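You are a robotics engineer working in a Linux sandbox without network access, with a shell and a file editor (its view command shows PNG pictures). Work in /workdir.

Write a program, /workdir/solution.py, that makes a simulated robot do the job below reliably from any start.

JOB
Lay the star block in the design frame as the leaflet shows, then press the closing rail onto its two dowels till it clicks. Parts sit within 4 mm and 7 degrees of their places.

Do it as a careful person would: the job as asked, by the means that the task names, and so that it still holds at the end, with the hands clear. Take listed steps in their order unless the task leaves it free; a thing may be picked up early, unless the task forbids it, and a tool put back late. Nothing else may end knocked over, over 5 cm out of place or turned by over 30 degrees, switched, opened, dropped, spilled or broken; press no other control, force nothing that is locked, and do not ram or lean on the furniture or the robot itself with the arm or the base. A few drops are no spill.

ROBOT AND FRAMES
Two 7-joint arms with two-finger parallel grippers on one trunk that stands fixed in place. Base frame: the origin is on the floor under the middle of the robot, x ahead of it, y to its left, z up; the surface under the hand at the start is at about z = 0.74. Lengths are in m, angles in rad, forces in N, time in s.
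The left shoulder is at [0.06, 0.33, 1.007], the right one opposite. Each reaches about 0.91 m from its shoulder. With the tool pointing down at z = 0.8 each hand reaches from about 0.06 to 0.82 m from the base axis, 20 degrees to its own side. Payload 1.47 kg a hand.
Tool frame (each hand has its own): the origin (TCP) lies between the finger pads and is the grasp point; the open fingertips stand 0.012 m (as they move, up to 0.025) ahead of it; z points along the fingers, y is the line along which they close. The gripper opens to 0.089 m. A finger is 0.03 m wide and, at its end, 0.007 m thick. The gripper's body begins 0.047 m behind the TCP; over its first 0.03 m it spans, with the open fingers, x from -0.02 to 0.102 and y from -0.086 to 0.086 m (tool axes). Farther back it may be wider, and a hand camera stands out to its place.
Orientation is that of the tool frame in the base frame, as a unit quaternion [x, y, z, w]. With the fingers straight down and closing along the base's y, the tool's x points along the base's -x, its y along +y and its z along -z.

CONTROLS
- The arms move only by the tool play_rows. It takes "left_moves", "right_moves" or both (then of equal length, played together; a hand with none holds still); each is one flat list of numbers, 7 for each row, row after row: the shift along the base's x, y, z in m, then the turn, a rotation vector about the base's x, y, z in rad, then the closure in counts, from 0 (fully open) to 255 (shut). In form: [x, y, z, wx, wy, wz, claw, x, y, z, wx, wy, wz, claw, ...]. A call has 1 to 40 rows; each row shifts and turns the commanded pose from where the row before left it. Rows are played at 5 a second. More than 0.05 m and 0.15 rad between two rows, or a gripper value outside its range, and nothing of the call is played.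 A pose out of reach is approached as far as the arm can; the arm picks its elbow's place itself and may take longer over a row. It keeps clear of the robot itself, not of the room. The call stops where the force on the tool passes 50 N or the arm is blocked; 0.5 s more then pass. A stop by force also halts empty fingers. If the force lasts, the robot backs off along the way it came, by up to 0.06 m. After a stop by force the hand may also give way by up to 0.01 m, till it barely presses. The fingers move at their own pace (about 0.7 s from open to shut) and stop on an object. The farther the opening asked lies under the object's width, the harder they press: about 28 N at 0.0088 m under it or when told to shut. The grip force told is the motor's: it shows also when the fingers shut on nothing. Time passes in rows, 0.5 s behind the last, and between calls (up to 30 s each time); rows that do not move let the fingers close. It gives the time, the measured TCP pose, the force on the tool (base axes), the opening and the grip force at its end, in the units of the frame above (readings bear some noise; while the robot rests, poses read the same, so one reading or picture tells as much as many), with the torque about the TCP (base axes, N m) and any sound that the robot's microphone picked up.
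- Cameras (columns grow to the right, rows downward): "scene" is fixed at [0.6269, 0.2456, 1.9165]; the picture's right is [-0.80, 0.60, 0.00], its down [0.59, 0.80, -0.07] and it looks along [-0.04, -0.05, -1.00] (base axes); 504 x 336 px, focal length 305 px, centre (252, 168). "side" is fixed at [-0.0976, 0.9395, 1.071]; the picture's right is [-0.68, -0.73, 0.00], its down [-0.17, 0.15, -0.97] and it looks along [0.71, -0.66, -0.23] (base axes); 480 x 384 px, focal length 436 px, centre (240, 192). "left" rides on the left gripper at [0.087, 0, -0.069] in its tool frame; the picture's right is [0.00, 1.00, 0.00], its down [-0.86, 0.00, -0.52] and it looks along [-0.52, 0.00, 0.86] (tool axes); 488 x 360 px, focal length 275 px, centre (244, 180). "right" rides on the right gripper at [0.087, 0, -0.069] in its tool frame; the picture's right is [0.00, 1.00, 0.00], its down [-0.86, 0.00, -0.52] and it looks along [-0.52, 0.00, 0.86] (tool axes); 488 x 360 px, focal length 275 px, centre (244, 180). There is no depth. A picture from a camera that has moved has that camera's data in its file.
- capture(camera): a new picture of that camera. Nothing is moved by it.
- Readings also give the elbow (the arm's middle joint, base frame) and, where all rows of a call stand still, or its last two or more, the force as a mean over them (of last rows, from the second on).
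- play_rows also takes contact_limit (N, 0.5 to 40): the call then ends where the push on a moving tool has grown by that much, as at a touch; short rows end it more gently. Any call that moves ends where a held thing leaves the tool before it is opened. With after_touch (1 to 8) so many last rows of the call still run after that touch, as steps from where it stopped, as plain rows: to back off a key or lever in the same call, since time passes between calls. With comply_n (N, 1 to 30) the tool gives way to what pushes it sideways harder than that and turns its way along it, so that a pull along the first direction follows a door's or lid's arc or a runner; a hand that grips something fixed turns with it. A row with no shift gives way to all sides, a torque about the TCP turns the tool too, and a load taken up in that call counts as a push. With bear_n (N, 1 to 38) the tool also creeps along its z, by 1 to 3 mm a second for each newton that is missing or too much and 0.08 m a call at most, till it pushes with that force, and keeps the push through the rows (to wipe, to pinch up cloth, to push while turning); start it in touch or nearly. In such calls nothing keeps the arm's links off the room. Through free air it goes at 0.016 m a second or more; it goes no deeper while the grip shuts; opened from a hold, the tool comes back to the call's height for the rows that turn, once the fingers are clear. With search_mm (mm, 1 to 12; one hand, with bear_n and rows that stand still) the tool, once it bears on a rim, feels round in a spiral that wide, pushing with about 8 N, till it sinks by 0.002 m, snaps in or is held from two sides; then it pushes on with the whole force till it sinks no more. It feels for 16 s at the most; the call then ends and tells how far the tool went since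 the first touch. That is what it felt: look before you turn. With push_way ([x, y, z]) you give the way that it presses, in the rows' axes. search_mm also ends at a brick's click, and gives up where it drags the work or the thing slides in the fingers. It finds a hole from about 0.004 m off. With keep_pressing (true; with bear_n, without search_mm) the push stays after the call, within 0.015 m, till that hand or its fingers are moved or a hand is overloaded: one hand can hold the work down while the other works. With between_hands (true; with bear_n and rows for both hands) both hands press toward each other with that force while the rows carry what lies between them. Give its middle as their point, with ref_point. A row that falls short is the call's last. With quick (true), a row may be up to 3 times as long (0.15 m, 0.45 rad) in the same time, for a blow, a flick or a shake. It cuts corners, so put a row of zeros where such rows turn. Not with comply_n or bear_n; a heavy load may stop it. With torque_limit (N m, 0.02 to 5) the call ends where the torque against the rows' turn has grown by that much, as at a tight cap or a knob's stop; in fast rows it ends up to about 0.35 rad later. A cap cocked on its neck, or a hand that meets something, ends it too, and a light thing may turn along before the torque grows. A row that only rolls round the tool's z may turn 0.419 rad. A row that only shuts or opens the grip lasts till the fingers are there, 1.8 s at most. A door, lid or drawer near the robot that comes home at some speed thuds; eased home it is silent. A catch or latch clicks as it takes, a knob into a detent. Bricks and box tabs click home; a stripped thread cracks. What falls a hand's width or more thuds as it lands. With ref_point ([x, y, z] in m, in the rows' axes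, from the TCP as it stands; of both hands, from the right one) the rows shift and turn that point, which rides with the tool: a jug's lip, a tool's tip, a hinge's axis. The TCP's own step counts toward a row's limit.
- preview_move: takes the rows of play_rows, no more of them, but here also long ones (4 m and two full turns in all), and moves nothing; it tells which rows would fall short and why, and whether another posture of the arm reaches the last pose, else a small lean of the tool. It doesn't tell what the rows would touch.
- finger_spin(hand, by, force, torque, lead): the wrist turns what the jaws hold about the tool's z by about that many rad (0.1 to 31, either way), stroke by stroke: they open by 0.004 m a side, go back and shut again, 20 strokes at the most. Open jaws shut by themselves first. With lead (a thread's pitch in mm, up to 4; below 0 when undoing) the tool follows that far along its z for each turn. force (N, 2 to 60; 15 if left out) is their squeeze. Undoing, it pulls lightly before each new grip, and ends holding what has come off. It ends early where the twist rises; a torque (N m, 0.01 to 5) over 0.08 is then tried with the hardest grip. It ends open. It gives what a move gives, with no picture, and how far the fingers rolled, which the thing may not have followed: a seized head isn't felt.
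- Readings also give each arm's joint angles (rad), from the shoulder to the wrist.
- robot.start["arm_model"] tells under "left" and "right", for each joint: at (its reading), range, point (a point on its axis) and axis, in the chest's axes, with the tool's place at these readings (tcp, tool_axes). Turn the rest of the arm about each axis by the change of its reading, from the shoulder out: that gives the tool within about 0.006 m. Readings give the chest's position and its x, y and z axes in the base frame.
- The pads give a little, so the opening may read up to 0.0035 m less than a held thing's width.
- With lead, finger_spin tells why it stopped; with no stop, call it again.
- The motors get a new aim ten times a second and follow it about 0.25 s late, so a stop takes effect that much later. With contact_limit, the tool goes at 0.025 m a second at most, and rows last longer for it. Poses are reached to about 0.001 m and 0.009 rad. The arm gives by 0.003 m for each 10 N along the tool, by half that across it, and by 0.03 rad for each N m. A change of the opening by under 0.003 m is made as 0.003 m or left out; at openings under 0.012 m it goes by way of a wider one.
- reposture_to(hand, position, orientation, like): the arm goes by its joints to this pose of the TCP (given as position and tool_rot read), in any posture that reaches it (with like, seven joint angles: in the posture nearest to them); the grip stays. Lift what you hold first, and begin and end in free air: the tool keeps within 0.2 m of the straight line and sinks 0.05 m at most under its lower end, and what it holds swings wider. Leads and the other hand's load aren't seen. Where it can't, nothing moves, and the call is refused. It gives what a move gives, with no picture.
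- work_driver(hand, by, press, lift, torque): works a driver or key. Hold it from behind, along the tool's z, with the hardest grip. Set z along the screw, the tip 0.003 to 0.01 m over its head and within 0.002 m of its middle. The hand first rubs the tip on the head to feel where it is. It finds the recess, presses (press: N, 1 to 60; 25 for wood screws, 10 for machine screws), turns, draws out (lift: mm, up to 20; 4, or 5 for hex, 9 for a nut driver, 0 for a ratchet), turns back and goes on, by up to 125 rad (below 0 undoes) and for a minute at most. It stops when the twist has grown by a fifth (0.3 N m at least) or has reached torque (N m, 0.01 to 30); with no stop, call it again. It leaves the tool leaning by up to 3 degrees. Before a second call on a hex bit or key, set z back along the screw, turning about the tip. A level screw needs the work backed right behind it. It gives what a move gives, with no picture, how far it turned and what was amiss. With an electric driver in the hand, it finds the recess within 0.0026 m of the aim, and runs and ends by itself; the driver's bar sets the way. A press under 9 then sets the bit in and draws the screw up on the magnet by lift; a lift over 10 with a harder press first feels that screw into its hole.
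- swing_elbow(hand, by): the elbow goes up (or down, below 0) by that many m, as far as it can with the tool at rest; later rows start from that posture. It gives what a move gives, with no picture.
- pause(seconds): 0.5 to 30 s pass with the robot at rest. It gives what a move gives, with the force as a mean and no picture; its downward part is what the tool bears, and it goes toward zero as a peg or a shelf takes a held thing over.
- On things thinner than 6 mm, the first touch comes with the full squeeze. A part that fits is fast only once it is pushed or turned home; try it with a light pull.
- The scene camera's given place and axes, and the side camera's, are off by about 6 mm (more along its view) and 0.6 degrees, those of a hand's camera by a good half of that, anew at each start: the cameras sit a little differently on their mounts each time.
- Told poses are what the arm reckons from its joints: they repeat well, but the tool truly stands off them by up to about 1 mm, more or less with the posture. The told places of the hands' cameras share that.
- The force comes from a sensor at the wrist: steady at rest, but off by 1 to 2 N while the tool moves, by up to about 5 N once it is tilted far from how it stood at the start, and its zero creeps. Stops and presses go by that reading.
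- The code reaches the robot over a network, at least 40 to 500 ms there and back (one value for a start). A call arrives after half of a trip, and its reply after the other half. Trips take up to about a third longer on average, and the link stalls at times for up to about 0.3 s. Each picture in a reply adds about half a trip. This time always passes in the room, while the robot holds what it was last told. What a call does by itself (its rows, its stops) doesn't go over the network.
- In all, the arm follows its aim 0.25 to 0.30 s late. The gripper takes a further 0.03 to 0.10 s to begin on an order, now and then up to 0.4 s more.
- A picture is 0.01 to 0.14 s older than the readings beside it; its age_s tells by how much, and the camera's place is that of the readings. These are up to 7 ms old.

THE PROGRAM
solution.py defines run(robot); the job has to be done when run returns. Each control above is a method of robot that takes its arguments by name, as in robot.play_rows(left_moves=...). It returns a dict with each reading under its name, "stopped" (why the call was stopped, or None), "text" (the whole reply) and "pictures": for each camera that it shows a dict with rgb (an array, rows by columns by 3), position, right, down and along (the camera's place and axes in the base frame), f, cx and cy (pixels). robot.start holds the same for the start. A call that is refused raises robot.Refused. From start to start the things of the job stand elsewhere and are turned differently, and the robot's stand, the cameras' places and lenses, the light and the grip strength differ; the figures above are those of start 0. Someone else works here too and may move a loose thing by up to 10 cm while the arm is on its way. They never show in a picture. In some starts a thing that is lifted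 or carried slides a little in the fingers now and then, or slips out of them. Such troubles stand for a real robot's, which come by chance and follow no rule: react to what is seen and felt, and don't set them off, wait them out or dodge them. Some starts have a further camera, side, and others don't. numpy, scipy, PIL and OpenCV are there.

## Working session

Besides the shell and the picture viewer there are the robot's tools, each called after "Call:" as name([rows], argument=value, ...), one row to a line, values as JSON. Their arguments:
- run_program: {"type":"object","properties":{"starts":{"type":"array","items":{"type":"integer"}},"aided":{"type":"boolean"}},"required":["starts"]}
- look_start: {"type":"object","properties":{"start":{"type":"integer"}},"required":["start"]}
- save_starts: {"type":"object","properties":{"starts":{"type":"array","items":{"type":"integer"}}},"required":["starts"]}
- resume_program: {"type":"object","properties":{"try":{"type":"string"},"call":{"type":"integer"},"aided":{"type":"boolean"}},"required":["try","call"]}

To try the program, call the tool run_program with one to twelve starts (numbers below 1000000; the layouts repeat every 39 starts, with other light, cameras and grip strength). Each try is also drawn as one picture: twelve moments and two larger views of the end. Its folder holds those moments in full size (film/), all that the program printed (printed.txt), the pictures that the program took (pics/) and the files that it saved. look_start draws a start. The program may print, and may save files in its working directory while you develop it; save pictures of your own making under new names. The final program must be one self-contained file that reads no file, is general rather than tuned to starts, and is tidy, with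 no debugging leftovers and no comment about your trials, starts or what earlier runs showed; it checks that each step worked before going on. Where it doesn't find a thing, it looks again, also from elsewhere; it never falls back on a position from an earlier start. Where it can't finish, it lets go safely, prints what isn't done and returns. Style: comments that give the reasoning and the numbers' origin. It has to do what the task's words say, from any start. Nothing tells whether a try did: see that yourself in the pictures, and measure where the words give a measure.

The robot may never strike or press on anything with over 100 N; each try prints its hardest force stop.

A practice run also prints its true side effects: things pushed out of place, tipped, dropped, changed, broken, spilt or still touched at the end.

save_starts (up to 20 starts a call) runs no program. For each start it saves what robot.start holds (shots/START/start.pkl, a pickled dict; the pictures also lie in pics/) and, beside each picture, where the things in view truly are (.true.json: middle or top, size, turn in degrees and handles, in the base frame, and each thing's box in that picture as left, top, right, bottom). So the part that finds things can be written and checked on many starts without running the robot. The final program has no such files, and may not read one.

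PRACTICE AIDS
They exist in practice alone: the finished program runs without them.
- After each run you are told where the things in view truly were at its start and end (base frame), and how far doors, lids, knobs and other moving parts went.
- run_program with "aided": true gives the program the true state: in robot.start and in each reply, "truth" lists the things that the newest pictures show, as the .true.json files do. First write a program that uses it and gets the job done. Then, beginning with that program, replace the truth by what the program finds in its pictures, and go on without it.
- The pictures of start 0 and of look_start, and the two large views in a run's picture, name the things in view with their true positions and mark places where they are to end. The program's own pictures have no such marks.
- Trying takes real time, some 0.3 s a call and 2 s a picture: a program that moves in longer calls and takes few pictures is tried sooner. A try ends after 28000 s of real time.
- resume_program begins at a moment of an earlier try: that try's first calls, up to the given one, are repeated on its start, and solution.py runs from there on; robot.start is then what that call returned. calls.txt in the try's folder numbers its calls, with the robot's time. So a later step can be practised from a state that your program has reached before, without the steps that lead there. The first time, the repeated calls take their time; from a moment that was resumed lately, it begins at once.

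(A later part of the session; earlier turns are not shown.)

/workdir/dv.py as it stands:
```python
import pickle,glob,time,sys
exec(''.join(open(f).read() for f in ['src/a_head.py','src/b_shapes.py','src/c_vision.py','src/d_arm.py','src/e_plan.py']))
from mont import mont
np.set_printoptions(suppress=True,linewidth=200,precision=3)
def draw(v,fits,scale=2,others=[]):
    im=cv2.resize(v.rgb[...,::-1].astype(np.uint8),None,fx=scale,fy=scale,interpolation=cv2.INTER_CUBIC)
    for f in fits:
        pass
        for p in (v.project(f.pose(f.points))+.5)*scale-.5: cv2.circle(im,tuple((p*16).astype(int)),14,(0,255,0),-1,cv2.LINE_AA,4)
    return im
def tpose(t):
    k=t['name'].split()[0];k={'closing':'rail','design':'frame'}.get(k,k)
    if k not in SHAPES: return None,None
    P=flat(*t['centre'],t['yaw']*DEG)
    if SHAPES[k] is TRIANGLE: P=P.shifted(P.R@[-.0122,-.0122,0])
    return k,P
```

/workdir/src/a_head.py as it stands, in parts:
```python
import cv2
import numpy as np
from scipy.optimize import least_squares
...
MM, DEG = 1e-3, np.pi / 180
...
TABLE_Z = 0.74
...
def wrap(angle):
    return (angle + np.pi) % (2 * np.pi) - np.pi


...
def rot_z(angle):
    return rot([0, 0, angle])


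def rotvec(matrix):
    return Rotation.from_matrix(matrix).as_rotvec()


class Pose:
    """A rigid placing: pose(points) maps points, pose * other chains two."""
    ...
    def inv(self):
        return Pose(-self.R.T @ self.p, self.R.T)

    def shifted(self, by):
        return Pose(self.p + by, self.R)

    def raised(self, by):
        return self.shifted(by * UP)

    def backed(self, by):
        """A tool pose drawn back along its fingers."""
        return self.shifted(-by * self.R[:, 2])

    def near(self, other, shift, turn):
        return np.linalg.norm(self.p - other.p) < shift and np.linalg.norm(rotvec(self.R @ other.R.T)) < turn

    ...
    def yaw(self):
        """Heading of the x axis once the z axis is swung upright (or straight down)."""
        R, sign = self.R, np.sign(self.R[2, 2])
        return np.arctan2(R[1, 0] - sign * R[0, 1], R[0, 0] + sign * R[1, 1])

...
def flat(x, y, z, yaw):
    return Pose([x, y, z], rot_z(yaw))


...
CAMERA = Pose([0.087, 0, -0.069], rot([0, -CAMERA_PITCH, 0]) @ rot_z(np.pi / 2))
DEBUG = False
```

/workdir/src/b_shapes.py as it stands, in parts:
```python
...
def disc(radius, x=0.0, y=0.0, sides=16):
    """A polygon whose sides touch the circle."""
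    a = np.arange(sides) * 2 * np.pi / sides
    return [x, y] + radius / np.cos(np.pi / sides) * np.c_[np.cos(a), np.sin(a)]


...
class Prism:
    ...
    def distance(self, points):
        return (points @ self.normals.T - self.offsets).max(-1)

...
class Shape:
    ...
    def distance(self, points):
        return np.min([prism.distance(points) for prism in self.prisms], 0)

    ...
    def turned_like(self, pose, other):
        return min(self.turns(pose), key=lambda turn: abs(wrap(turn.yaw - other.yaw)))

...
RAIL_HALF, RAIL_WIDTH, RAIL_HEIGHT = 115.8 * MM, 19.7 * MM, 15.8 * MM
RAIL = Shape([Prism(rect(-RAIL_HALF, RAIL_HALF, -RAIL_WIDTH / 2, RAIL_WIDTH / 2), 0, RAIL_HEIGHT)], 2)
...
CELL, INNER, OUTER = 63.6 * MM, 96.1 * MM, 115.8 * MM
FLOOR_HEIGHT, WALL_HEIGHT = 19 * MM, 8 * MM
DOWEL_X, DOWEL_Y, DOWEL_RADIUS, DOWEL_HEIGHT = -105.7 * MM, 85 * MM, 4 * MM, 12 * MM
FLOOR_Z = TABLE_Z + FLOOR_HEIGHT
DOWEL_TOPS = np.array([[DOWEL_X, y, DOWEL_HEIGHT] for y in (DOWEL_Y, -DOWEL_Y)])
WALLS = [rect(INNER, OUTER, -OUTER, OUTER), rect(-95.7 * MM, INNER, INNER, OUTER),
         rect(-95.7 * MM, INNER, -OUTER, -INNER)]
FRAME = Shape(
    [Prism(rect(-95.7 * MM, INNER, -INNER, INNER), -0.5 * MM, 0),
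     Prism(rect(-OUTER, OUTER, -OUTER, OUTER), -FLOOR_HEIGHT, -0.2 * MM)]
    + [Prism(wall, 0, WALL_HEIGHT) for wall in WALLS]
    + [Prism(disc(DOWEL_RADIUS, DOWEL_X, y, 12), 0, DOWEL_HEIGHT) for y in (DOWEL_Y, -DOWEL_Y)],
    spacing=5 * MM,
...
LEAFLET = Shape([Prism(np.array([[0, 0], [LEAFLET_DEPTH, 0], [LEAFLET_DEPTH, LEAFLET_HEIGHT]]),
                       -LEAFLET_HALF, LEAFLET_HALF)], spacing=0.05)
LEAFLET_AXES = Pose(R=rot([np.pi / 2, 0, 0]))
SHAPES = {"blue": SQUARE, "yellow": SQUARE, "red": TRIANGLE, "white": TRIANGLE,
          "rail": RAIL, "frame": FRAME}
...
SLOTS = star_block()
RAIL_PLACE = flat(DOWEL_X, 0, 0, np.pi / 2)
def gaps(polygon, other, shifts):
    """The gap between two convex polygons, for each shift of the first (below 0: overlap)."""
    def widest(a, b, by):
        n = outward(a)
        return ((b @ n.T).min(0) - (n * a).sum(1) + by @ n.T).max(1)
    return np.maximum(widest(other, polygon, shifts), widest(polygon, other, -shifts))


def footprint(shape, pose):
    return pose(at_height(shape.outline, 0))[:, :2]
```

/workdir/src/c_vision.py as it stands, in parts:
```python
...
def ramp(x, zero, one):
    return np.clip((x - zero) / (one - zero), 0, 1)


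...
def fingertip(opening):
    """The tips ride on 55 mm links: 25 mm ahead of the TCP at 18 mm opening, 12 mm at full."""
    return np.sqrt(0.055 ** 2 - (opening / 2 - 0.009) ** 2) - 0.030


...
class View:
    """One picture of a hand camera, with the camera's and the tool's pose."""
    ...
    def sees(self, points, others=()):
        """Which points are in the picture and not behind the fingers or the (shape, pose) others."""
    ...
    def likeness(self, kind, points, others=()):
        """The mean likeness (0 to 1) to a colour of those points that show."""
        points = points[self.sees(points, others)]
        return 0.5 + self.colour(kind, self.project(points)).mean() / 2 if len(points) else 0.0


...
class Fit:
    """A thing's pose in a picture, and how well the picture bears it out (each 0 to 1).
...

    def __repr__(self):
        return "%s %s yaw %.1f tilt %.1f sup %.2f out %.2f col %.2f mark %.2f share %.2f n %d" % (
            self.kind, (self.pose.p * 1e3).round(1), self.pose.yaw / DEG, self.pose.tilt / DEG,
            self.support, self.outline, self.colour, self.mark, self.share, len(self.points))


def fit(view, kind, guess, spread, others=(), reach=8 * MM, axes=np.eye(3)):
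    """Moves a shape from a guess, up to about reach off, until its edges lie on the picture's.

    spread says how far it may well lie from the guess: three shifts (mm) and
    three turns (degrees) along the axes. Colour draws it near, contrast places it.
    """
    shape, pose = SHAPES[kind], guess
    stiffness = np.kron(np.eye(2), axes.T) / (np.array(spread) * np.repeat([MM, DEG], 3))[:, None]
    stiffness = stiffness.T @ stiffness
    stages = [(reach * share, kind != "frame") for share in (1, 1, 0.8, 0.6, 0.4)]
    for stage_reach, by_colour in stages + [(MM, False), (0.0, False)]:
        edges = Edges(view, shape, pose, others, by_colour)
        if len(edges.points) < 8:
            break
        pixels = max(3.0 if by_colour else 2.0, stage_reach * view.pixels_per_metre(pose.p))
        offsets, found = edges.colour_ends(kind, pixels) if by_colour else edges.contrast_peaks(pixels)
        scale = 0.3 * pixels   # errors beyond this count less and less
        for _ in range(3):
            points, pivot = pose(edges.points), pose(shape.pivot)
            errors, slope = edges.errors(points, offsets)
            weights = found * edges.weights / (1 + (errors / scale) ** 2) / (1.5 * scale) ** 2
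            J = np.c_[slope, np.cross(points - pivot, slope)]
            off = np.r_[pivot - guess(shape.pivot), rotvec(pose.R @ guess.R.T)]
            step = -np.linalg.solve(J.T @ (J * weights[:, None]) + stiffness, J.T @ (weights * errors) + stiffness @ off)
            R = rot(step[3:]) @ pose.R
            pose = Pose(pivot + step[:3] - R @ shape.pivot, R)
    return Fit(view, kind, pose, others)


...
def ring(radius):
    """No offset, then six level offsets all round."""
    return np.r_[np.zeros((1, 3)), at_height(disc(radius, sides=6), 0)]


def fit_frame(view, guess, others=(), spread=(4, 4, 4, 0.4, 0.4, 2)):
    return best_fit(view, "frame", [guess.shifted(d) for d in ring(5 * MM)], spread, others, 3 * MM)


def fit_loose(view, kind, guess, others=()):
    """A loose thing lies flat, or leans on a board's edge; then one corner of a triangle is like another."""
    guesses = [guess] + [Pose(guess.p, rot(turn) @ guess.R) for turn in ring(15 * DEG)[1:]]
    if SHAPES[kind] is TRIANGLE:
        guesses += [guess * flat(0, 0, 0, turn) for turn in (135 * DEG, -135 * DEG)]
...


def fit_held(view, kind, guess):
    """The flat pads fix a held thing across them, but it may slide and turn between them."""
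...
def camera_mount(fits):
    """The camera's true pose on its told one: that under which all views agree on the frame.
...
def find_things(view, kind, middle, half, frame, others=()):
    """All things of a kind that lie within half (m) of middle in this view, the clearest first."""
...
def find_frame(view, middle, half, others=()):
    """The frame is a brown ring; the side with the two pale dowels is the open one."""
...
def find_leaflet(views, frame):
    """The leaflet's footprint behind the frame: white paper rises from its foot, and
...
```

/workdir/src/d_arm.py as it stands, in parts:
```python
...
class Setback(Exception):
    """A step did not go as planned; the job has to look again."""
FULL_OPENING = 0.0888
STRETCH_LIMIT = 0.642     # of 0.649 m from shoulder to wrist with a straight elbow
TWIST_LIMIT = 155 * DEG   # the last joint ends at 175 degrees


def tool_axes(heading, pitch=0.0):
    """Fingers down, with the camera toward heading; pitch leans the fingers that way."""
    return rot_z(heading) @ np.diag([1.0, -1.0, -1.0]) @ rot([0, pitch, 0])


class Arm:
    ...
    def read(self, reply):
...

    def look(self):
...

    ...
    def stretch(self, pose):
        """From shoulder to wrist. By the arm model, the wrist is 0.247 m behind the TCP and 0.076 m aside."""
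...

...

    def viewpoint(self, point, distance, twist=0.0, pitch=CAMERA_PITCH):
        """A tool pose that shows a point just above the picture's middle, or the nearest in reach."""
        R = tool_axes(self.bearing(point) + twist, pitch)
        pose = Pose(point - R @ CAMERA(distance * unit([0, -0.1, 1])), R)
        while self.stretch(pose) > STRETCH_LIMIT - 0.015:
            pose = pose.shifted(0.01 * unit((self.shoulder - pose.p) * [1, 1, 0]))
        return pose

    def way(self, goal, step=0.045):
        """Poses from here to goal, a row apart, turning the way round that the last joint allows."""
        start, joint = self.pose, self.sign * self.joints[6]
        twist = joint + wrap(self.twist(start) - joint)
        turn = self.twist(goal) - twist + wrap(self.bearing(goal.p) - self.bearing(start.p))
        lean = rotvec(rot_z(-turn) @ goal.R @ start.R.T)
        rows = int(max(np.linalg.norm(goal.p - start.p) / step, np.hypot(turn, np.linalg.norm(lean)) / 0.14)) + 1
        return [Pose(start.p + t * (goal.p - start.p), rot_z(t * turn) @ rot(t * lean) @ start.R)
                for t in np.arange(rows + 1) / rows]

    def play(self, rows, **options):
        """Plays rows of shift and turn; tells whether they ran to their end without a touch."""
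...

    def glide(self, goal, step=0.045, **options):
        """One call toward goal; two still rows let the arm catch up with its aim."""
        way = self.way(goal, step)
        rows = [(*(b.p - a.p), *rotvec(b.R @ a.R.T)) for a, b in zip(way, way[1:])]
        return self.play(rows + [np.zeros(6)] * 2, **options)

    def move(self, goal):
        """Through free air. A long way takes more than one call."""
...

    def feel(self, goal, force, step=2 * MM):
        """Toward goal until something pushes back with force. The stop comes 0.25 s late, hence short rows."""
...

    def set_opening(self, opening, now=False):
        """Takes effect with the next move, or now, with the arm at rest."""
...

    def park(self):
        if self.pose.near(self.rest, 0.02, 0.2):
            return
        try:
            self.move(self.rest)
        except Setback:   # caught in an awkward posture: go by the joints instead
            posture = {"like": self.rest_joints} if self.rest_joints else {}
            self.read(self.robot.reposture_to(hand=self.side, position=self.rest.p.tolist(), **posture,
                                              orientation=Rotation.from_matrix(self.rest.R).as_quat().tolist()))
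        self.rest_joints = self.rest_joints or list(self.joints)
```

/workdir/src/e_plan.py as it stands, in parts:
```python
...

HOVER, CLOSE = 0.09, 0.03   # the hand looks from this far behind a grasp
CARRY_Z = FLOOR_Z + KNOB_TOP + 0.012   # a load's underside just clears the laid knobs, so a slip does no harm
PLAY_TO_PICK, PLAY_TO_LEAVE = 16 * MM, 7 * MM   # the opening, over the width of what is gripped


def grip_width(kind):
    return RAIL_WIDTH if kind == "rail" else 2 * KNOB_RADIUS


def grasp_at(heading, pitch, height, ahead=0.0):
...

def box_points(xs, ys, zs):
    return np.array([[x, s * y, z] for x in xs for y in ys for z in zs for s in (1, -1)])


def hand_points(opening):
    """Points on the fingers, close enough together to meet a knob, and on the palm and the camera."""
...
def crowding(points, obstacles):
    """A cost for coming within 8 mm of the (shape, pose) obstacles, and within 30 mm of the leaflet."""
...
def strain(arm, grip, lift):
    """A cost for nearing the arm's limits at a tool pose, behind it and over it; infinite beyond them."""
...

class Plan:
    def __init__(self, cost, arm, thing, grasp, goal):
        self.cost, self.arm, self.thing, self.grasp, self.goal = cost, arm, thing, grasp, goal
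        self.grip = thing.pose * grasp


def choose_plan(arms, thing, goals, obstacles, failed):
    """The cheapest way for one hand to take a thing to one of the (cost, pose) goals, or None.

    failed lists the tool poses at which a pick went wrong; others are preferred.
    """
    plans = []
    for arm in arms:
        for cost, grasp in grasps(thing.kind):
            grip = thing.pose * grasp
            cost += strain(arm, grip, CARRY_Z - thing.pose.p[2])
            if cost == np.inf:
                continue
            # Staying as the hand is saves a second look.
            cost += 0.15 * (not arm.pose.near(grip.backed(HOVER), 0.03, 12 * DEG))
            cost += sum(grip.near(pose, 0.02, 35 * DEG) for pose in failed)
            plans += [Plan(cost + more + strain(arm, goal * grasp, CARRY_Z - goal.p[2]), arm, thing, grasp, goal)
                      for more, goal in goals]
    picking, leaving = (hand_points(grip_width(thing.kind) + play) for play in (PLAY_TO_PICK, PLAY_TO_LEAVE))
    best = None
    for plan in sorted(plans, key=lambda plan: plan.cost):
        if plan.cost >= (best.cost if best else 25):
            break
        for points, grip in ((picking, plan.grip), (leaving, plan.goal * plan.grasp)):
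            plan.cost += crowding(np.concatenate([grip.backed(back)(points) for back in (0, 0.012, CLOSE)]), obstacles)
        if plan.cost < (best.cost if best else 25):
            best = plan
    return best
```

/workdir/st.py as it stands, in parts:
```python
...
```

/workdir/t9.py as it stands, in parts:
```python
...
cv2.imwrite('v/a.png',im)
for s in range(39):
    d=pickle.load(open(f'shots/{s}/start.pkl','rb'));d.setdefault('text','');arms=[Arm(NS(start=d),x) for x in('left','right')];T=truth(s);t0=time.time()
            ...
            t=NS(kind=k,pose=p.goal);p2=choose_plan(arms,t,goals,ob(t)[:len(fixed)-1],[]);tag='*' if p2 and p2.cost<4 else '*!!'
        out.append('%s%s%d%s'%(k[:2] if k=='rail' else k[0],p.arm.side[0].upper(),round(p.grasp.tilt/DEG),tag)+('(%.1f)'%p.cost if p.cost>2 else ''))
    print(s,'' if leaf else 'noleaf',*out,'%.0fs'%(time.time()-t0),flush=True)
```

```bash
cd /workdir && python3 - <<'E'
import re
s=open('src/d_arm.py').read()
s=s.replace('''    def way(self, goal, step=0.045):
        """Poses from here to goal, a row apart, turning the way round that the last joint allows."""
        start, joint = self.pose, self.sign * self.joints[6]
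''','''    def way(self, start, goal, step=0.045):
        """Poses a row apart (0.05 m and 0.15 rad at most), turning the way round that the last joint allows."""
        joint = self.sign * self.joints[6]
''')
s=s.replace("way = self.way(goal, step)","way = self.way(self.pose, goal, step)")
s=s.replace('''    def park(self):''','''    def holds(self):
        """The pads give, so the opening may read 3.5 mm under the width."""
        return self.load is not None and abs(self.opening - grip_width(self.load)) < 4 * MM

    def release(self):
        """Opens just enough to stay clear of the neighbours, and draws the fingers out lengthwise."""
        self.load = None
        self.set_opening(min(self.opening + PLAY_TO_LEAVE, FULL_OPENING), now=True)
        self.move(self.pose.backed(HOVER))

    def park(self):''')
s=s.replace('''

def tool_axes(''','''HOVER, CLOSE = 0.09, 0.03   # the hand looks from this far behind a grasp
PLAY_TO_PICK, PLAY_TO_LEAVE = 16 * MM, 7 * MM   # the opening, over the width of what is gripped


def grip_width(kind):
    return RAIL_WIDTH if kind == "rail" else 2 * KNOB_RADIUS


def tool_axes(''',1)
s=s.replace("ends at 175 degrees\nHOVER","ends at 175 degrees\nHOVER")
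open('src/d_arm.py','w').write(s)

s=open('src/e_plan.py').read()
a=s.index('HOVER, CLOSE');b=s.index('def box_points')
s=s[:a]+'''CARRY_Z = FLOOR_Z + KNOB_TOP + 0.012   # a load's underside clears the laid knobs at this height


class Grasp:
    """Tool poses on a thing, with the fingertips' lowest edge at height over its underside.

    The fingers lean by pitch toward heading; the more they lean, the nearer to their lower
    corner they take it. With slant they come down askew (pick) and turn it into line (hold).
    """

    def __init__(self, kind, cost, height, heading, pitch, ahead=0.0, slant=0.0):
        R, tip = tool_axes(0, pitch), fingertip(0.018)
        touch, lowest = R @ [-0.012 * min(1, pitch / (40 * DEG)), 0, tip], R @ [-0.015, 0, tip]
        tool = Pose([-touch[0], 0, height - lowest[2]], R)
        self.pick, self.hold = (flat(0, 0, 0, heading) * flat(ahead, 0, 0, turn) * tool for turn in (slant, 0))
        self.cost, self.slant = cost, slant
        self.opening = (grip_width(kind) + 0.025 * abs(np.sin(slant))) / np.cos(slant) + PLAY_TO_PICK


def grasps(kind):
    """Upright fingers are best, but leaning them outward adds up to 0.18 m of reach."""
    pitches = np.array([15, 25, 35, 45, 55, 62]) * DEG
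    if kind != "rail":
        return [Grasp(kind, pitch ** 2 + 2 * ramp(pitch, 45 * DEG, 62 * DEG), PATCH_THICK + 3.5 * MM, heading, pitch)
                for heading in np.arange(0, 360, 15) * DEG for pitch in (5 * DEG, *pitches)]
    # Off its middle, so that the camera sees one end, and best above the patches beside its place.
    places = [(20 * abs(ahead - 0.04), heading, ahead)
              for heading in (0, np.pi) for ahead in (0.04, 0.065, 0.09, -0.05, -0.075)]
    straight = [Grasp(kind, cost + 4 * pitch ** 2 + 100 * (8 * MM - height), height, heading, pitch, ahead)
                for cost, heading, ahead in places for pitch in (0, *pitches) for height in (8 * MM, 4 * MM)]
    # A far rail that lies crosswise is only reached askew, with much of the pads on it.
    askew = [Grasp(kind, cost + 4 + 4 * abs(slant), 3 * MM, heading, 45 * DEG, ahead, slant)
             for cost, heading, ahead in places for slant in np.array([-50, -38, -26, -14, 14, 26, 38, 50]) * DEG]
    return straight + askew


'''+s[b:]
a=s.index('class Plan:')
s=s[:a]+'''class Plan:
    """One hand takes a thing, at the tool pose grip, and leaves it at goal, at the tool pose drop."""

    def __init__(self, cost, arm, thing, grasp, goal):
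        self.cost, self.arm, self.thing, self.grasp, self.goal = cost, arm, thing, grasp, goal
        self.grip, self.drop = thing.pose * grasp.pick, goal * grasp.hold


def choose_plan(arms, thing, goals, obstacles, failed):
    """The cheapest way for one hand to take a thing to one of the (cost, pose) goals, or None.

    failed lists tool poses at which something went wrong; others are preferred.
    """
    plans = []
    for arm, grasp in itertools.product(arms, grasps(thing.kind)):
        grip = thing.pose * grasp.pick
        cost = grasp.cost + strain(arm, grip, CARRY_Z - thing.pose.p[2])
        if cost < np.inf:
            cost += 0.15 * (not arm.hovers_over(grip))   # staying saves a second look
            plans += [Plan(cost + more + strain(arm, goal * grasp.hold, CARRY_Z - goal.p[2]), arm, thing, grasp, goal)
                      for more, goal in goals]
    best, limit = None, 25   # beyond that the hand would run into something
    for plan in sorted(plans, key=lambda plan: plan.cost):
        if plan.cost >= limit:
            break
        for tool, opening in ((plan.grip, plan.grasp.opening), (plan.drop, grip_width(thing.kind) + PLAY_TO_LEAVE)):
            points = hand_points(opening)
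            plan.cost += crowding(np.concatenate([tool.backed(back)(points) for back in (0, 0.012, CLOSE)]), obstacles)
            plan.cost += 0.7 * sum(tool.near(pose, 0.02, 35 * DEG) for pose in failed)
        if plan.cost < limit:
            best, limit = plan, plan.cost
    return best
'''
open('src/e_plan.py','w').write(s)
s=open('src/d_arm.py').read()
s=s.replace('''    def viewpoint(self''','''    def hovers_over(self, grip):
        return self.pose.near(grip.backed(HOVER), 0.03, 12 * DEG)

    def viewpoint(self''')
open('src/d_arm.py','w').write(s)
s=open('src/a_head.py').read()
s=s.replace("import cv2\n","import itertools\n\nimport cv2\n",1).replace("DEBUG = False\n","")
open('src/a_head.py','w').write(s)
s=open('t9.py').read()
s=s.replace("p.grasp.tilt/DEG),tag)","p.grasp.pick.tilt/DEG),tag+('s%d'%round(p.grasp.slant/DEG) if p.grasp.slant else ''))").replace("for s in range(39)","for s in map(int,sys.argv[1:])")
open('t9.py','w').write(s)
E
sed -n 1,25p src/d_arm.py; python3 t9.py 0 5 11 12 16 18 19 25 30 22 23 33 34
```

```text
# ---------------------------------------------------------------- the arms

class Setback(Exception):
    """A step did not go as planned; the job has to look again."""


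FULL_OPENING = 0.0888
STRETCH_LIMIT = 0.642     # of 0.649 m from shoulder to wrist with a straight elbow
TWIST_LIMIT = 155 * DEG   # the last joint ends at 175 degrees
HOVER, CLOSE = 0.09, 0.03   # the hand looks from this far behind a grasp
PLAY_TO_PICK, PLAY_TO_LEAVE = 16 * MM, 7 * MM   # the opening, over the width of what is gripped


def grip_width(kind):
    return RAIL_WIDTH if kind == "rail" else 2 * KNOB_RADIUS


def tool_axes(heading, pitch=0.0):
    """Fingers down, with the camera toward heading; pitch leans the fingers that way."""
    return rot_z(heading) @ np.diag([1.0, -1.0, -1.0]) @ rot([0, pitch, 0])


class Arm:
[[ 0.     1.     0.   ]
 [-0.857  0.    -0.516]
 [-0.516  0.     0.857]]
0 noleaf bL5 bL5 wL15 rL15 rL15 wL15 wL25 rR15 yL5 bL5 bL5 rR25 wR15 raL45*s38(7.1) 2s
5 noleaf bL5 bL15 wR25 rR15 rR15 wR15 wR15 rL5 yL5 bL5 bL5 rR15 wR5 raL45*s-14(5.3) 2s
11  bL5 bR5 wR15 rR5 rR15 wR15 wR15 rL5 yL5 bL5 bL5 rR15 wR5 raL45*s-14(5.2) 2s
12 noleaf bL5 bR15 wL15 rL15 rR15 wL15 wR15 rR15 yL5 bL5 bL5 rR55(2.6) wR25 raL15 2s
16 noleaf bL5 bL5 wL15 rL15 rL15 wL15 wR25 rL5 yL5 bL5 bL25 rL55(3.1) wR25 raL0 2s
18 noleaf bL5 bL5 wL15 rL15 rL15 wL15 wL15 rL5 yL5 bL5 bL25 rR55(2.8) wR15* raL0 2s
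19 noleaf bL5 bL5 wR15 rR5 rR15 wR25 wL15 rR5 yL5 bL5 bL5 rR15 wR5 raL45*s14(5.3) 2s
25 noleaf bL5 bL5 wL15 rL15 rL25 wL5 wL25 rR15 yL5 bL5 bL5 rR25 wR25 raL45*s14(5.5) 2s
30 noleaf bL5 bL5 wL15 rL15 rL25 wL15 wL15 rL5 yL5 bL5 bL15 rR15 wR25 raL45*s38(7.1) 2s
22 noleaf bL5 bL15 wR15 rR15 rR15 wR15 wR15 rR5 yL5 bL5 bL5 rR25 wR5 raL25(2.1) 2s
23 noleaf bL5 bR5 wR15 rR5 rR15 wL5 wR15 rR5 yL5 bL5 bL5 rR25 wR5 raL15 2s
33 noleaf bL5 bR5 wR15 rR15 rR15 wR15 wR15 rR5 yL5 bL5 bL5 rR35 wR5 raL0(2.1) 2s
34 noleaf bL5 bL5 wL15 rL15 rL15 wL5 wL15 rL15 yL5 bL5 bL5 rR45 wR25 raL25(2.4) 2s
```

```bash
cd /workdir && cat > src/f_job.py <<'E'


# ---------------------------------------------------------------- the job

STEPS = SLOTS + [("rail", RAIL_PLACE)]
RAIL_STEP = len(SLOTS)
KINDS = ("blue", "yellow", "red", "white", "rail")
# From 0.44 m up, views of these points cover what the left and the right hand can reach.
SURVEY = ([(0.42, 0.22), (0.50, 0.60), (0.72, 0.40)], [(0.42, -0.22), (0.75, -0.18)])


def apart(a, b):
    return np.linalg.norm(a.p[:2] - b.p[:2])


def cheapest(plans):
    return min(filter(None, plans), key=lambda plan: plan.cost, default=None)


def in_place(step, pose):
    """The job allows 4 mm and 7 degrees; 1 mm and 2 degrees of that are left for the camera's error."""
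    kind, slot = STEPS[step]
    shape = SHAPES[kind]
    pose = shape.turned_like(pose, slot)
    middle = np.r_[shape.outline.mean(0), 0]
    shift = max(apart(pose, slot), np.linalg.norm((pose(middle) - slot(middle))[:2]))
    clear_of_rail = kind == "rail" or footprint(shape, pose)[:, 0].min() > DOWEL_X + RAIL_WIDTH / 2
    return shift < 3 * MM and abs(wrap(pose.yaw - slot.yaw)) < 5 * DEG and clear_of_rail


class Job:
    def __init__(self, robot):
        self.arms = [Arm(robot, side) for side in ("left", "right")]
        self.frame = self.leaflet = None
        self.views, self.surveys = [], 0   # the last survey's pictures
        self.calibrated = []
        self.loose = []    # fits of the things that still lie about
        self.laid = {}     # for each step that is done, the thing's pose in the frame
        self.failed = []   # tool poses tried in vain for the present step
        self.inspections = self.presses = 0

    # ------------------------------------------------------------ what is where

    def fixtures(self):
        """(shape, pose) pairs. The frame is 1 mm low so as not to hide what lies on it."""
        return [(FRAME, self.frame.raised(-MM)), (LEAFLET, self.leaflet * LEAFLET_AXES)]

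    def laid_things(self, frame, but=None):
        return [(SHAPES[STEPS[step][0]], frame * pose) for step, pose in self.laid.items() if step != but]

    def obstacles(self, but):
        loose = [(SHAPES[thing.kind], thing.pose) for thing in self.loose if thing is not but]
        return self.fixtures() + self.laid_things(self.frame) + loose

    def on_frame(self, thing):
        return np.abs(self.frame.inv()(thing.pose.p)[:2]).max() < OUTER

    def is_laid(self, thing):
        return any(STEPS[step][0] == thing.kind and apart(self.frame * pose, thing.pose) < 0.012
                   for step, pose in self.laid.items())

    def note(self, found):
        """A new sighting replaces older ones of the same thing."""
        self.loose = [old for old in self.loose
                      if old.kind != found.kind or apart(old.pose, found.pose) > 0.6 * SHAPES[old.kind].radius]
        if not self.is_laid(found):
            self.loose.append(found)

    def notice(self, view, middle, half):
        """Forgets loose things that this view shows to be gone, and notes those around middle."""
        fixtures = self.fixtures()

        def gone(thing):
            face = thing.pose(SHAPES[thing.kind].face)
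            return view.sees(face, fixtures).mean() > 0.7 and view.likeness(thing.kind, face, fixtures) < 0.3

        self.loose = [thing for thing in self.loose if not gone(thing)]
        for kind in KINDS:
            for found in find_things(view, kind, middle, half, self.frame, fixtures):
                self.note(found)

    def free_spots(self, kind, yaw):
        """(cost, pose) of bare table before the frame, where a thing can wait; best turned to yaw."""
        shape, spots = SHAPES[kind], []
        for x, y in itertools.product((-0.19, -0.24, -0.29), np.arange(-0.2, 0.21, 0.05)):
            spot = Pose(self.frame([x, y, -FLOOR_HEIGHT]), rot_z(yaw))
            area = spot(shape.face * [1.3, 1.3, 0])
            bare = max(view.likeness("table", area) for view in self.views)
            crowd = sum(crowding(area + offset, self.obstacles(None)) for offset in ring(0.02))
            spots.append((10 * (1 - bare) + crowd + 0.1 * np.hypot(x, y), spot))
        turns = (0,) if shape is RAIL else (0, 45 * DEG, -45 * DEG, 90 * DEG, -90 * DEG, np.pi)
        return [(cost + 0.4 * abs(turn), pose) for cost, spot in sorted(spots, key=lambda pair: pair[0])[:3]
                for turn in turns for pose in shape.turns(spot * flat(0, 0, 0, turn))]

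    # ------------------------------------------------------------ getting about

    def travel(self, arm, goal):
        """With the other arm parked. Where the straight way brushes the leaflet
        or leaves the arm's reach, it is bent back toward the robot."""
        for other in self.arms:
            if other is not arm:
                other.park()
        stops = [goal]
        if self.leaflet is not None:
            points = hand_points(arm.opening)
            if arm.load:
                points = np.r_[points, arm.held(SHAPES[arm.load].prisms[0].corners)]
            to_leaflet, inward = (self.leaflet * LEAFLET_AXES).inv(), self.leaflet.R[:, 0]

            def room(pose):
                clearance = LEAFLET.distance((to_leaflet * pose)(points)).min()
                return min(clearance - 0.03, STRETCH_LIMIT - arm.stretch(pose), 0)

            ends = (arm.pose, goal)
            for line in np.arange(max(end.p @ inward for end in ends), 0.25, -0.03):
                corners = [end.shifted(min(line - end.p @ inward, 0) * inward) for end in ends]
                if min(map(room, arm.way(*corners))) > min(map(room, ends)) - MM:
                    stops = [corner for corner, end in zip(corners, ends) if apart(corner, end) > MM] + [goal]
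                    break
        for stop in stops:
            arm.move(stop)

    def look_at(self, arm, point, distance, *attitude):
        self.travel(arm, arm.viewpoint(point, distance, *attitude))
        return arm.look()

    def nearest_arm(self, point):
        return min(self.arms, key=lambda arm: np.linalg.norm(point - arm.shoulder))

    # ------------------------------------------------------------ looking about

    def survey(self):
        """Looks over the whole table with shut fingers, from other places each time."""
        shift = ring(0.07)[self.surveys * 3 % 7]
        self.surveys += 1
        self.views = []
        for arm, points in zip(self.arms, SURVEY):
            arm.set_opening(0)
            self.views += [self.look_at(arm, np.r_[xy, TABLE_Z] + shift, 0.44) for xy in points]
        fits = filter(None, (find_frame(view, view.camera.p, 0.4) for view in self.views))
        found = max(fits, key=lambda f: f.support * f.share, default=None)
        if found is None or found.support < 0.4:
            raise Setback("the design frame is not to be seen")
        if self.frame is None or not found.pose.near(self.frame, 0.015, 4 * DEG):
            self.frame = flat(*found.pose.p[:2], FLOOR_Z, found.pose.yaw)
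        self.leaflet = find_leaflet(self.views, self.frame)
        self.loose = []
        for view in self.views:
            self.notice(view, view.camera.p, 0.4)

    def calibrate(self, arm):
        """A camera sits about 4 mm off its told place. Seen from several sides, the frame shows which way."""
        arm.set_opening(FULL_OPENING)
        attitudes = np.array([(-110, 0), (-30, 30), (20, 0), (110, 0)]) * DEG
        views = [self.look_at(arm, self.frame.p, 0.26, *attitude) for attitude in attitudes]
        frame = self.frame
        for _ in range(2):
            fits = [f for f in (fit_frame(view, frame) for view in views) if f.support > 0.5 and len(f.points) > 50]
            if len(fits) < 3:
                raise Setback("the design frame is not where it was")
            mount, frame, worst = camera_mount(fits)
            for view in views:
                view.camera = view.told * mount
        if worst > 3 * MM:
            raise Setback("the views of the design frame disagree")
        arm.mount, self.frame = mount, frame
        self.calibrated.append(arm)

    def check_laid(self, view, frame, step):
        """Whether the view shows this step's thing in its place; its pose is kept if so."""
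        kind, slot = STEPS[step]
        others = [(FRAME, frame.raised(-MM)), *self.laid_things(frame, step)]
        found = fit(view, kind, frame * self.laid.get(step, slot), (5, 5, 0.7, 1, 1, 8), others, 5 * MM)
        pose = frame.inv() * found.pose
        good = found.score > 1.2 and found.colour > 0.7 and found.share > 0.3 and in_place(step, pose)
        if good:
            self.laid[step] = flat(*pose.p[:2], 0, pose.yaw)
        return good

    def inspect(self):
        """Looks the frame over from above. What two views fail to show in its place counts as not laid."""
        arm, doubted = self.nearest_arm(self.frame.p), set(self.laid)
        arm.set_opening(FULL_OPENING)
        for _ in range(2):
            twist = (0, 70 * DEG, -70 * DEG)[self.inspections % 3]
            self.inspections += 1
            view = self.look_at(arm, self.frame.p, 0.25, twist, 20 * DEG)
            found = fit_frame(view, self.frame, self.laid_things(self.frame), (4, 4, 1, 0.2, 0.2, 2))
            if found.support < 0.45:
                found = find_frame(view, self.frame.p, 0.15)
                if found is None or found.support < 0.45:
                    self.views = []   # calls for a new survey
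                    raise Setback("the design frame is not where it was")
            if not found.pose.near(self.frame, 2 * MM, DEG):
                self.frame = flat(*found.pose.p[:2], self.frame.p[2], found.pose.yaw)
            doubted = {step for step in doubted if not self.check_laid(view, found.pose, step)}
            if not doubted:
                break
        for step in doubted:
            del self.laid[step]
        self.notice(view, self.frame.p, 0.2)

    # ------------------------------------------------------------ taking

    def plan(self, step, things):
        """The best way to bring one of the things to its place, or first to where it is easier to take."""
        kind, slot = STEPS[step]
        place = self.frame * slot

        def best(things, goals):
            return cheapest(choose_plan(self.arms, t, goals(t.kind), self.obstacles(t), self.failed) for t in things)

        direct = best([t for t in things if t.kind == kind], lambda kind: [(0, p) for p in SHAPES[kind].turns(place)])
        if direct and direct.cost < 3.5:
            return direct
        # A way round by the table takes a second pick, and has to be clearly better.
        return cheapest([direct, best(things, lambda kind: [
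            (cost + 2 + 0.5 * len(self.failed), spot) for cost, spot in self.free_spots(kind, place.yaw)])])

    def approach(self, step):
        """Brings a hand over a thing for this step, and gives the plan once it has seen it from there."""
        kind, view = STEPS[step][0], None
        for _ in range(6):
            # Whatever lies astray in the frame has to go first.
            things = [t for t in self.loose if self.on_frame(t)] or [t for t in self.loose if t.kind == kind]
            plan = (self.plan(step, [t for t in things if t.view is view]) if view else None) or self.plan(step, things)
            if plan is None:
                self.views = []   # calls for a new survey
                raise Setback(f"no {kind} part is to be seen within reach")
            arm = plan.arm
            if plan.thing.view is view and arm.hovers_over(plan.grip):
                return plan
            arm.set_opening(plan.grasp.opening)
            self.travel(arm, plan.grip.backed(HOVER))
            view = arm.look()
            self.loose.remove(plan.thing)
            self.notice(view, plan.thing.pose.p, 0.14)
        raise Setback(f"the {kind} part is not where it was")

    def pick(self, plan):
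        arm, kind, grasp = plan.arm, plan.thing.kind, plan.grasp
        arm.set_opening(grasp.opening)
        arm.move(plan.grip.backed(CLOSE))
        found = fit_loose(arm.look(), kind, plan.thing.pose, self.fixtures() + self.laid_things(self.frame))
        if found.score < 1.2 or found.colour < 0.6 or not (found.pose * grasp.pick).near(plan.grip, 6 * MM, 12 * DEG):
            raise Setback(f"the {kind} part has moved")
        if not arm.feel(found.pose * grasp.pick, 5, 3 * MM):
            raise Setback(f"the fingers met something on their way to the {kind} part")
        self.loose.remove(plan.thing)
        arm.load, arm.held = kind, grasp.hold.inv()
        if not grasp.slant:
            arm.held = arm.pose.inv() * found.pose
        arm.set_opening(0, now=True)
        if not arm.holds():
            raise Setback(f"the fingers missed the {kind} part")
        lying = arm.pose * arm.held
        arm.move(flat(*lying.p[:2], CARRY_Z, lying.yaw) * arm.held.inv())
        self.check_load(arm)

    def check_load(self, arm):
        """A load may slide between the fingers, so its pose there is measured before each use."""
        if not arm.holds():
            raise Setback("the part slipped out of the fingers")
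        view = arm.look()
        found = fit_held(view, arm.load, view.tool * arm.held)
        if found.score < 1.0 or found.colour < 0.6:
            raise Setback("the part is not where it should be in the fingers")
        arm.held = view.tool.inv() * found.pose
        return view

    # ------------------------------------------------------------ putting

    def carry(self, arm, goal):
        self.travel(arm, goal.raised(CARRY_Z - goal.p[2]) * arm.held.inv())

    def set_down(self, arm, spot):
        kind = arm.load
        self.carry(arm, spot)
        arm.feel(spot.raised(-3 * MM) * arm.held.inv(), 3, 3 * MM)
        arm.release()
        self.notice(arm.look(), spot.p, SHAPES[kind].radius + 0.06)

    def sight(self, arm):
        """Measures load and frame in one picture, which cancels most of the arm's own error."""
        view = self.check_load(arm)
        others = [(SHAPES[arm.load], view.tool * arm.held), *self.laid_things(self.frame)]
        found = fit(view, "frame", self.frame, (1.5, 1.5, 1, 0.2, 0.2, 0.4), others, 3 * MM)
        if found.support < 0.35:
            raise Setback("the design frame is not where it was")
        return found.pose

    def way_in(self, step):
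        """Where to lower a patch: shifted toward free floor, if possible 3.5 mm from walls and neighbours."""
        kind, slot = STEPS[step]
        if kind == "rail":
            return slot
        shifts = np.mgrid[-6:6.1:0.25, -6:6.1:0.25].reshape(2, -1).T * MM
        others = WALLS + [disc(DOWEL_RADIUS, *top[:2]) for top in DOWEL_TOPS]
        others += [footprint(shape, pose) for shape, pose in self.laid_things(Pose())]
        lack = [np.maximum(3.5 * MM - gaps(footprint(SHAPES[kind], slot), other, shifts), 0) for other in others]
        return slot.shifted(np.r_[shifts[(np.square(lack).sum(0) + 0.02 * (shifts ** 2).sum(1)).argmin()], 0])

    def set_in(self, arm, step, goal):
        """Lowers the load into the frame. If it meets an edge above the floor, it is lifted and aimed anew."""
        kind, slot = STEPS[step]
        turn = flat(0, 0, 0, SHAPES[kind].turned_like(slot, self.frame.inv() * goal).yaw - slot.yaw)
        slot, entry = slot * turn, self.way_in(step) * turn
        # The dowels rub in the rail's holes with about 4 N, and it stops short of the floor until it is pressed.
        above, force, floor = (DOWEL_HEIGHT + 4 * MM, 8, 4 * MM) if kind == "rail" else (WALL_HEIGHT + 5 * MM, 3, 2.5 * MM)
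        self.carry(arm, self.frame * entry)
        frame = self.sight(arm)
        for nudge in ring(1.2 * MM)[[0, 0, 1, 3, 5]]:
            aim = entry.shifted(nudge)
            for _ in range(3):
                arm.move((frame * aim).raised(above) * arm.held.inv())
                frame = self.sight(arm)
                if (arm.pose * arm.held).near((frame * aim).raised(above), 1.2 * MM, 1.5 * DEG):
                    break
            arm.feel((frame * aim).raised(-3 * MM) * arm.held.inv(), force, 1.5 * MM)
            height = (frame.inv() * arm.pose * arm.held).p[2]
            if height < floor:
                break
        else:
            raise Setback(f"the {kind} part does not go into its place")
        if kind != "rail":
            arm.feel((frame * slot).raised(height + 0.5 * MM) * arm.held.inv(), 4, MM)
        arm.release()
        view = arm.look()
        frame = fit(view, "frame", frame, (1.5, 1.5, 1, 0.2, 0.2, 0.4), self.laid_things(frame), 3 * MM).pose
        self.laid[step] = STEPS[step][1]
        if not self.check_laid(view, frame, step):
            raise Setback(f"the {kind} part is not seen to lie in its place")

    def lay(self, step):
        plan = self.approach(step)
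        self.failed += [plan.grip, plan.drop]
        self.pick(plan)
        if plan.goal.p[2] < TABLE_Z + FLOOR_HEIGHT / 2:
            self.set_down(plan.arm, plan.goal)
        else:
            self.set_in(plan.arm, step, plan.goal)
            self.failed = []

    # ------------------------------------------------------------ closing

    def clicked(self):
        return any(word in sound for arm in self.arms for sound in arm.sounds for word in ("snap", "click"))

    def press_rail(self):
        """The rail would slide in the pads, so shut fingertips press it: in the middle, then over each dowel."""
        along = (0, DOWEL_Y, -DOWEL_Y)[self.presses % 3]
        self.presses += 1
        top = self.frame * RAIL_PLACE * flat(along, 0, RAIL_HEIGHT + fingertip(0), 0)
        arm = self.nearest_arm(top.p)
        tool = min((Pose(top.p, tool_axes(turn.yaw)) for turn in RAIL.turns(top)), key=lambda p: abs(arm.twist(p)))
        arm.set_opening(0)
        self.travel(arm, tool.raised(0.04))
        arm.move(tool.raised(0.012))
        unloaded = arm.force
        arm.feel(tool.raised(-4 * MM), 4)
        for _ in range(25):
            push = arm.force - unloaded
            if self.clicked() or push[2] > 44:   # the robot stops by itself at 50 N
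                break
            # 2 mm add about 4 N. The arm bows sideways under that, so it yields to the side force.
            arm.play([(*push[:2] / 6 * MM, -2 * MM, 0, 0, 0), np.zeros(6), np.zeros(6)])
        arm.move(tool.raised(HOVER))
        if not self.clicked():
            raise Setback("the rail has not clicked")

    # ------------------------------------------------------------ the whole

    def missing(self):
        return [step for step in range(len(STEPS)) if step not in self.laid]

    def free_hands(self):
        """A load goes onto bare table; empty fingers draw back from whatever they are near."""
        for arm in self.arms:
            if arm.holds():
                lying = arm.pose * arm.held
                arm.move(arm.pose.raised(CARRY_Z - lying.p[2]))
                spots = self.free_spots(arm.load, self.frame.yaw + np.pi / 2 if arm.load == "rail" else lying.yaw)
                self.set_down(arm, min(spots, key=lambda s: s[0] + strain(arm, s[1] * arm.held.inv(), 0.05))[1])
            elif arm.load or arm.pose.p[2] < CARRY_Z + 0.04:
                arm.release()
                self.notice(arm.look(), arm.pose.p, 0.2)

    def work(self):
        """Goes on from whatever is known to be done."""
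        self.free_hands()
        if not self.views or self.leaflet is None:
            self.survey()
        for arm in reversed(self.arms):
            if arm not in self.calibrated:
                self.calibrate(arm)
        if self.laid or self.failed:
            self.inspect()
        while self.missing():
            self.lay(self.missing()[0])
            if len(self.failed) > 8 + 4 * self.inspections:
                raise Setback("no grasp serves for the next part")
            if self.missing() == [RAIL_STEP] and not self.failed:
                self.inspect()
        if not self.clicked():
            self.press_rail()
        self.inspect()
        if self.missing():
            raise Setback("a part has left its place")


def run(robot):
    job, done = Job(robot), False
    for _ in range(20):
        try:
            job.work()
            done = True
            break
        except (Setback, robot.Refused) as why:
            print(f"Looking again: {why}.")
    for arm in job.arms:
        arm.park()
    print("done" if done else "not done", job.missing())
E
cat > src/z_debug.py <<'E'


# ---------------------------------------------------------------- development only
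import pickle, time, traceback
np.set_printoptions(suppress=True, precision=1, linewidth=200)
_log = open("log.txt", "w"); _views = []; _T = {"t": 0, "truth": []}
def L(*a): print("%6.1f" % _T["t"], *a, file=_log, flush=True)
def PS(P): return "%s y%.1f t%.1f" % (P.p * 1e3, P.yaw / DEG, P.tilt / DEG)
Fit.__repr__ = lambda s: "%s %s sup %.2f out %.2f col %.2f mark %.2f share %.2f n %d" % (s.kind, PS(s.pose), s.support, s.outline, s.colour, s.mark, s.share, len(s.points))
_listen = Arm.listen
def listen(self, r):
    _T["t"] = r.get("t", _T["t"])
    for l in r["text"].splitlines():
        if l.startswith("heard"): L("SOUND", l)
    if "truth" in r and r.get("pictures"): _T["truth"] = r["truth"]
    if r.get("pictures") and self.side in r["pictures"] and r is not self.robot.start:
        c = dict(r["pictures"][self.side]); c.update(side=self.side, opening=self.opening, mount=(self.mount.p, self.mount.R), table=self.table_colour, truth=r.get("truth"), t=_T["t"], load=self.load, held=(self.held.p, self.held.R) if self.load else None)
        _views.append(c); L("  look", len(_views) - 1, self.side)
    return _listen(self, r)
Arm.listen = listen
def _wrap(owner, name, after=None, before=None):
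    f = getattr(owner, name) if owner else globals()[name]
    def g(*a, **k):
        if before: before(*a, **k)
        r = f(*a, **k)
        if after: after(r, *a, **k)
        return r
    setattr(owner, name, g) if owner else globals().__setitem__(name, g)
_depth = [0]
def _quiet(name):
    f = globals()[name]
    def g(*a, **k):
        _depth[0] += 1
        try: r = f(*a, **k)
        finally: _depth[0] -= 1
        if not _depth[0] and r is not None and r != []: L("    ", name, r)
        return r
    globals()[name] = g
for n in ("fit", "fit_held", "fit_loose", "fit_frame", "find_things", "find_frame"): _quiet(n)
_wrap(Arm, "feel", lambda r, a, goal, *x: L("  feel", "free" if r else "TOUCH", (a.pose.p - goal.p) * 1e3, "F", a.force, "w %.1f" % (a.opening * 1e3)))
_wrap(Arm, "move", lambda r, a, goal: L("  move", a.side, PS(goal), "err", (a.pose.p - goal.p) * 1e3, "%.1f" % (np.linalg.norm(rotvec(a.pose.R @ goal.R.T)) / DEG), "w %.1f" % (a.opening * 1e3)))
_wrap(Job, "pick", before=lambda j, p: L("PICK", p.thing.kind, p.arm.side, "cost %.1f pitch %.0f twist %.0f>%.0f slant %.0f" % (p.cost, p.grasp.pick.tilt / DEG, p.arm.twist(p.grip) / DEG, p.arm.twist(p.drop) / DEG, p.grasp.slant / DEG), PS(p.thing.pose), "to", PS(p.goal)))
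_wrap(Job, "lay", before=lambda j, s: L("LAY", s, STEPS[s][0], "loose", "".join(t.kind[0] for t in j.loose)))
_wrap(Job, "check_laid", lambda r, j, v, fr, s: L("  CHECK", s, r, PS(STEPS[s][1].inv() * j.laid[s]) if r else ""))
_wrap(Job, "survey", lambda r, j: L("SURVEY frame", PS(j.frame), "leaflet", PS(j.leaflet), "".join(t.kind[0] for t in j.loose)))
_wrap(Job, "inspect", before=lambda j: L("INSPECT"))
_wrap(Job, "free_hands", before=lambda j: L("FREE"))
_wrap(Job, "press_rail", before=lambda j: L("PRESS"))
_wrap(None, "camera_mount", lambda r, fits: L("MOUNT", r[0].p * 1e3, rotvec(r[0].R) / DEG, PS(r[1]), "worst %.1f" % (r[2] * 1e3), len(fits)))
_wrap(Arm, "play", lambda r, a, rows, **k: L("  press F", a.force, a.pose.p * 1e3) if a.force[2] > 7 else None)
_init = Setback.__init__
def _si(self, *a): _init(self, *a); L("SETBACK", *a)
Setback.__init__ = _si
_run = run
def run(robot):
    try: _run(robot)
    except Exception: traceback.print_exc(); traceback.print_exc(file=_log)
    finally:
        for c in _views: c["rgb"] = cv2.imencode(".png", c["rgb"])[1]
        pickle.dump(_views, open("views.pkl", "wb")); _log.flush(); print("t", _T["t"], "views", len(_views))
E
cat > build.sh <<'E'
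#!/bin/sh
cd /workdir
cat src/a_head.py src/b_shapes.py src/c_vision.py src/d_arm.py src/e_plan.py src/f_job.py > solution.py
[ "$1" = final ] || cat src/z_debug.py >> solution.py
python3 -m py_compile solution.py && wc -l solution.py
E
chmod +x build.sh
python3 - <<'E'
s=open('src/c_vision.py').read()
a=s.index('\n    def __repr__');b=s.index('\n\ndef fit(')
s=s[:a]+s[b:]
open('src/c_vision.py','w').write(s)
E
sed -i "s#'src/e_plan.py'\]#'src/e_plan.py','src/f_job.py']#" dv.py
cat >> dv.py <<'E'
def PS(P): return "%s y%.1f t%.1f" % ((P.p * 1e3).round(1), P.yaw / DEG, P.tilt / DEG)
Fit.__repr__ = lambda s: "%s %s sup %.2f out %.2f col %.2f mark %.2f share %.2f n %d" % (s.kind, PS(s.pose), s.support, s.outline, s.colour, s.mark, s.share, len(s.points))
def load(run):
    V=pickle.load(open(glob.glob(f'runs/{run}/views.pkl')[0],'rb'))
    for c in V: c['rgb']=cv2.imdecode(c['rgb'],1)
    return V
def mk(c): return View(c,Pose(*c['mount']),c['opening'],c['table'])
E
./build.sh
```

```text
1381 solution.py
```

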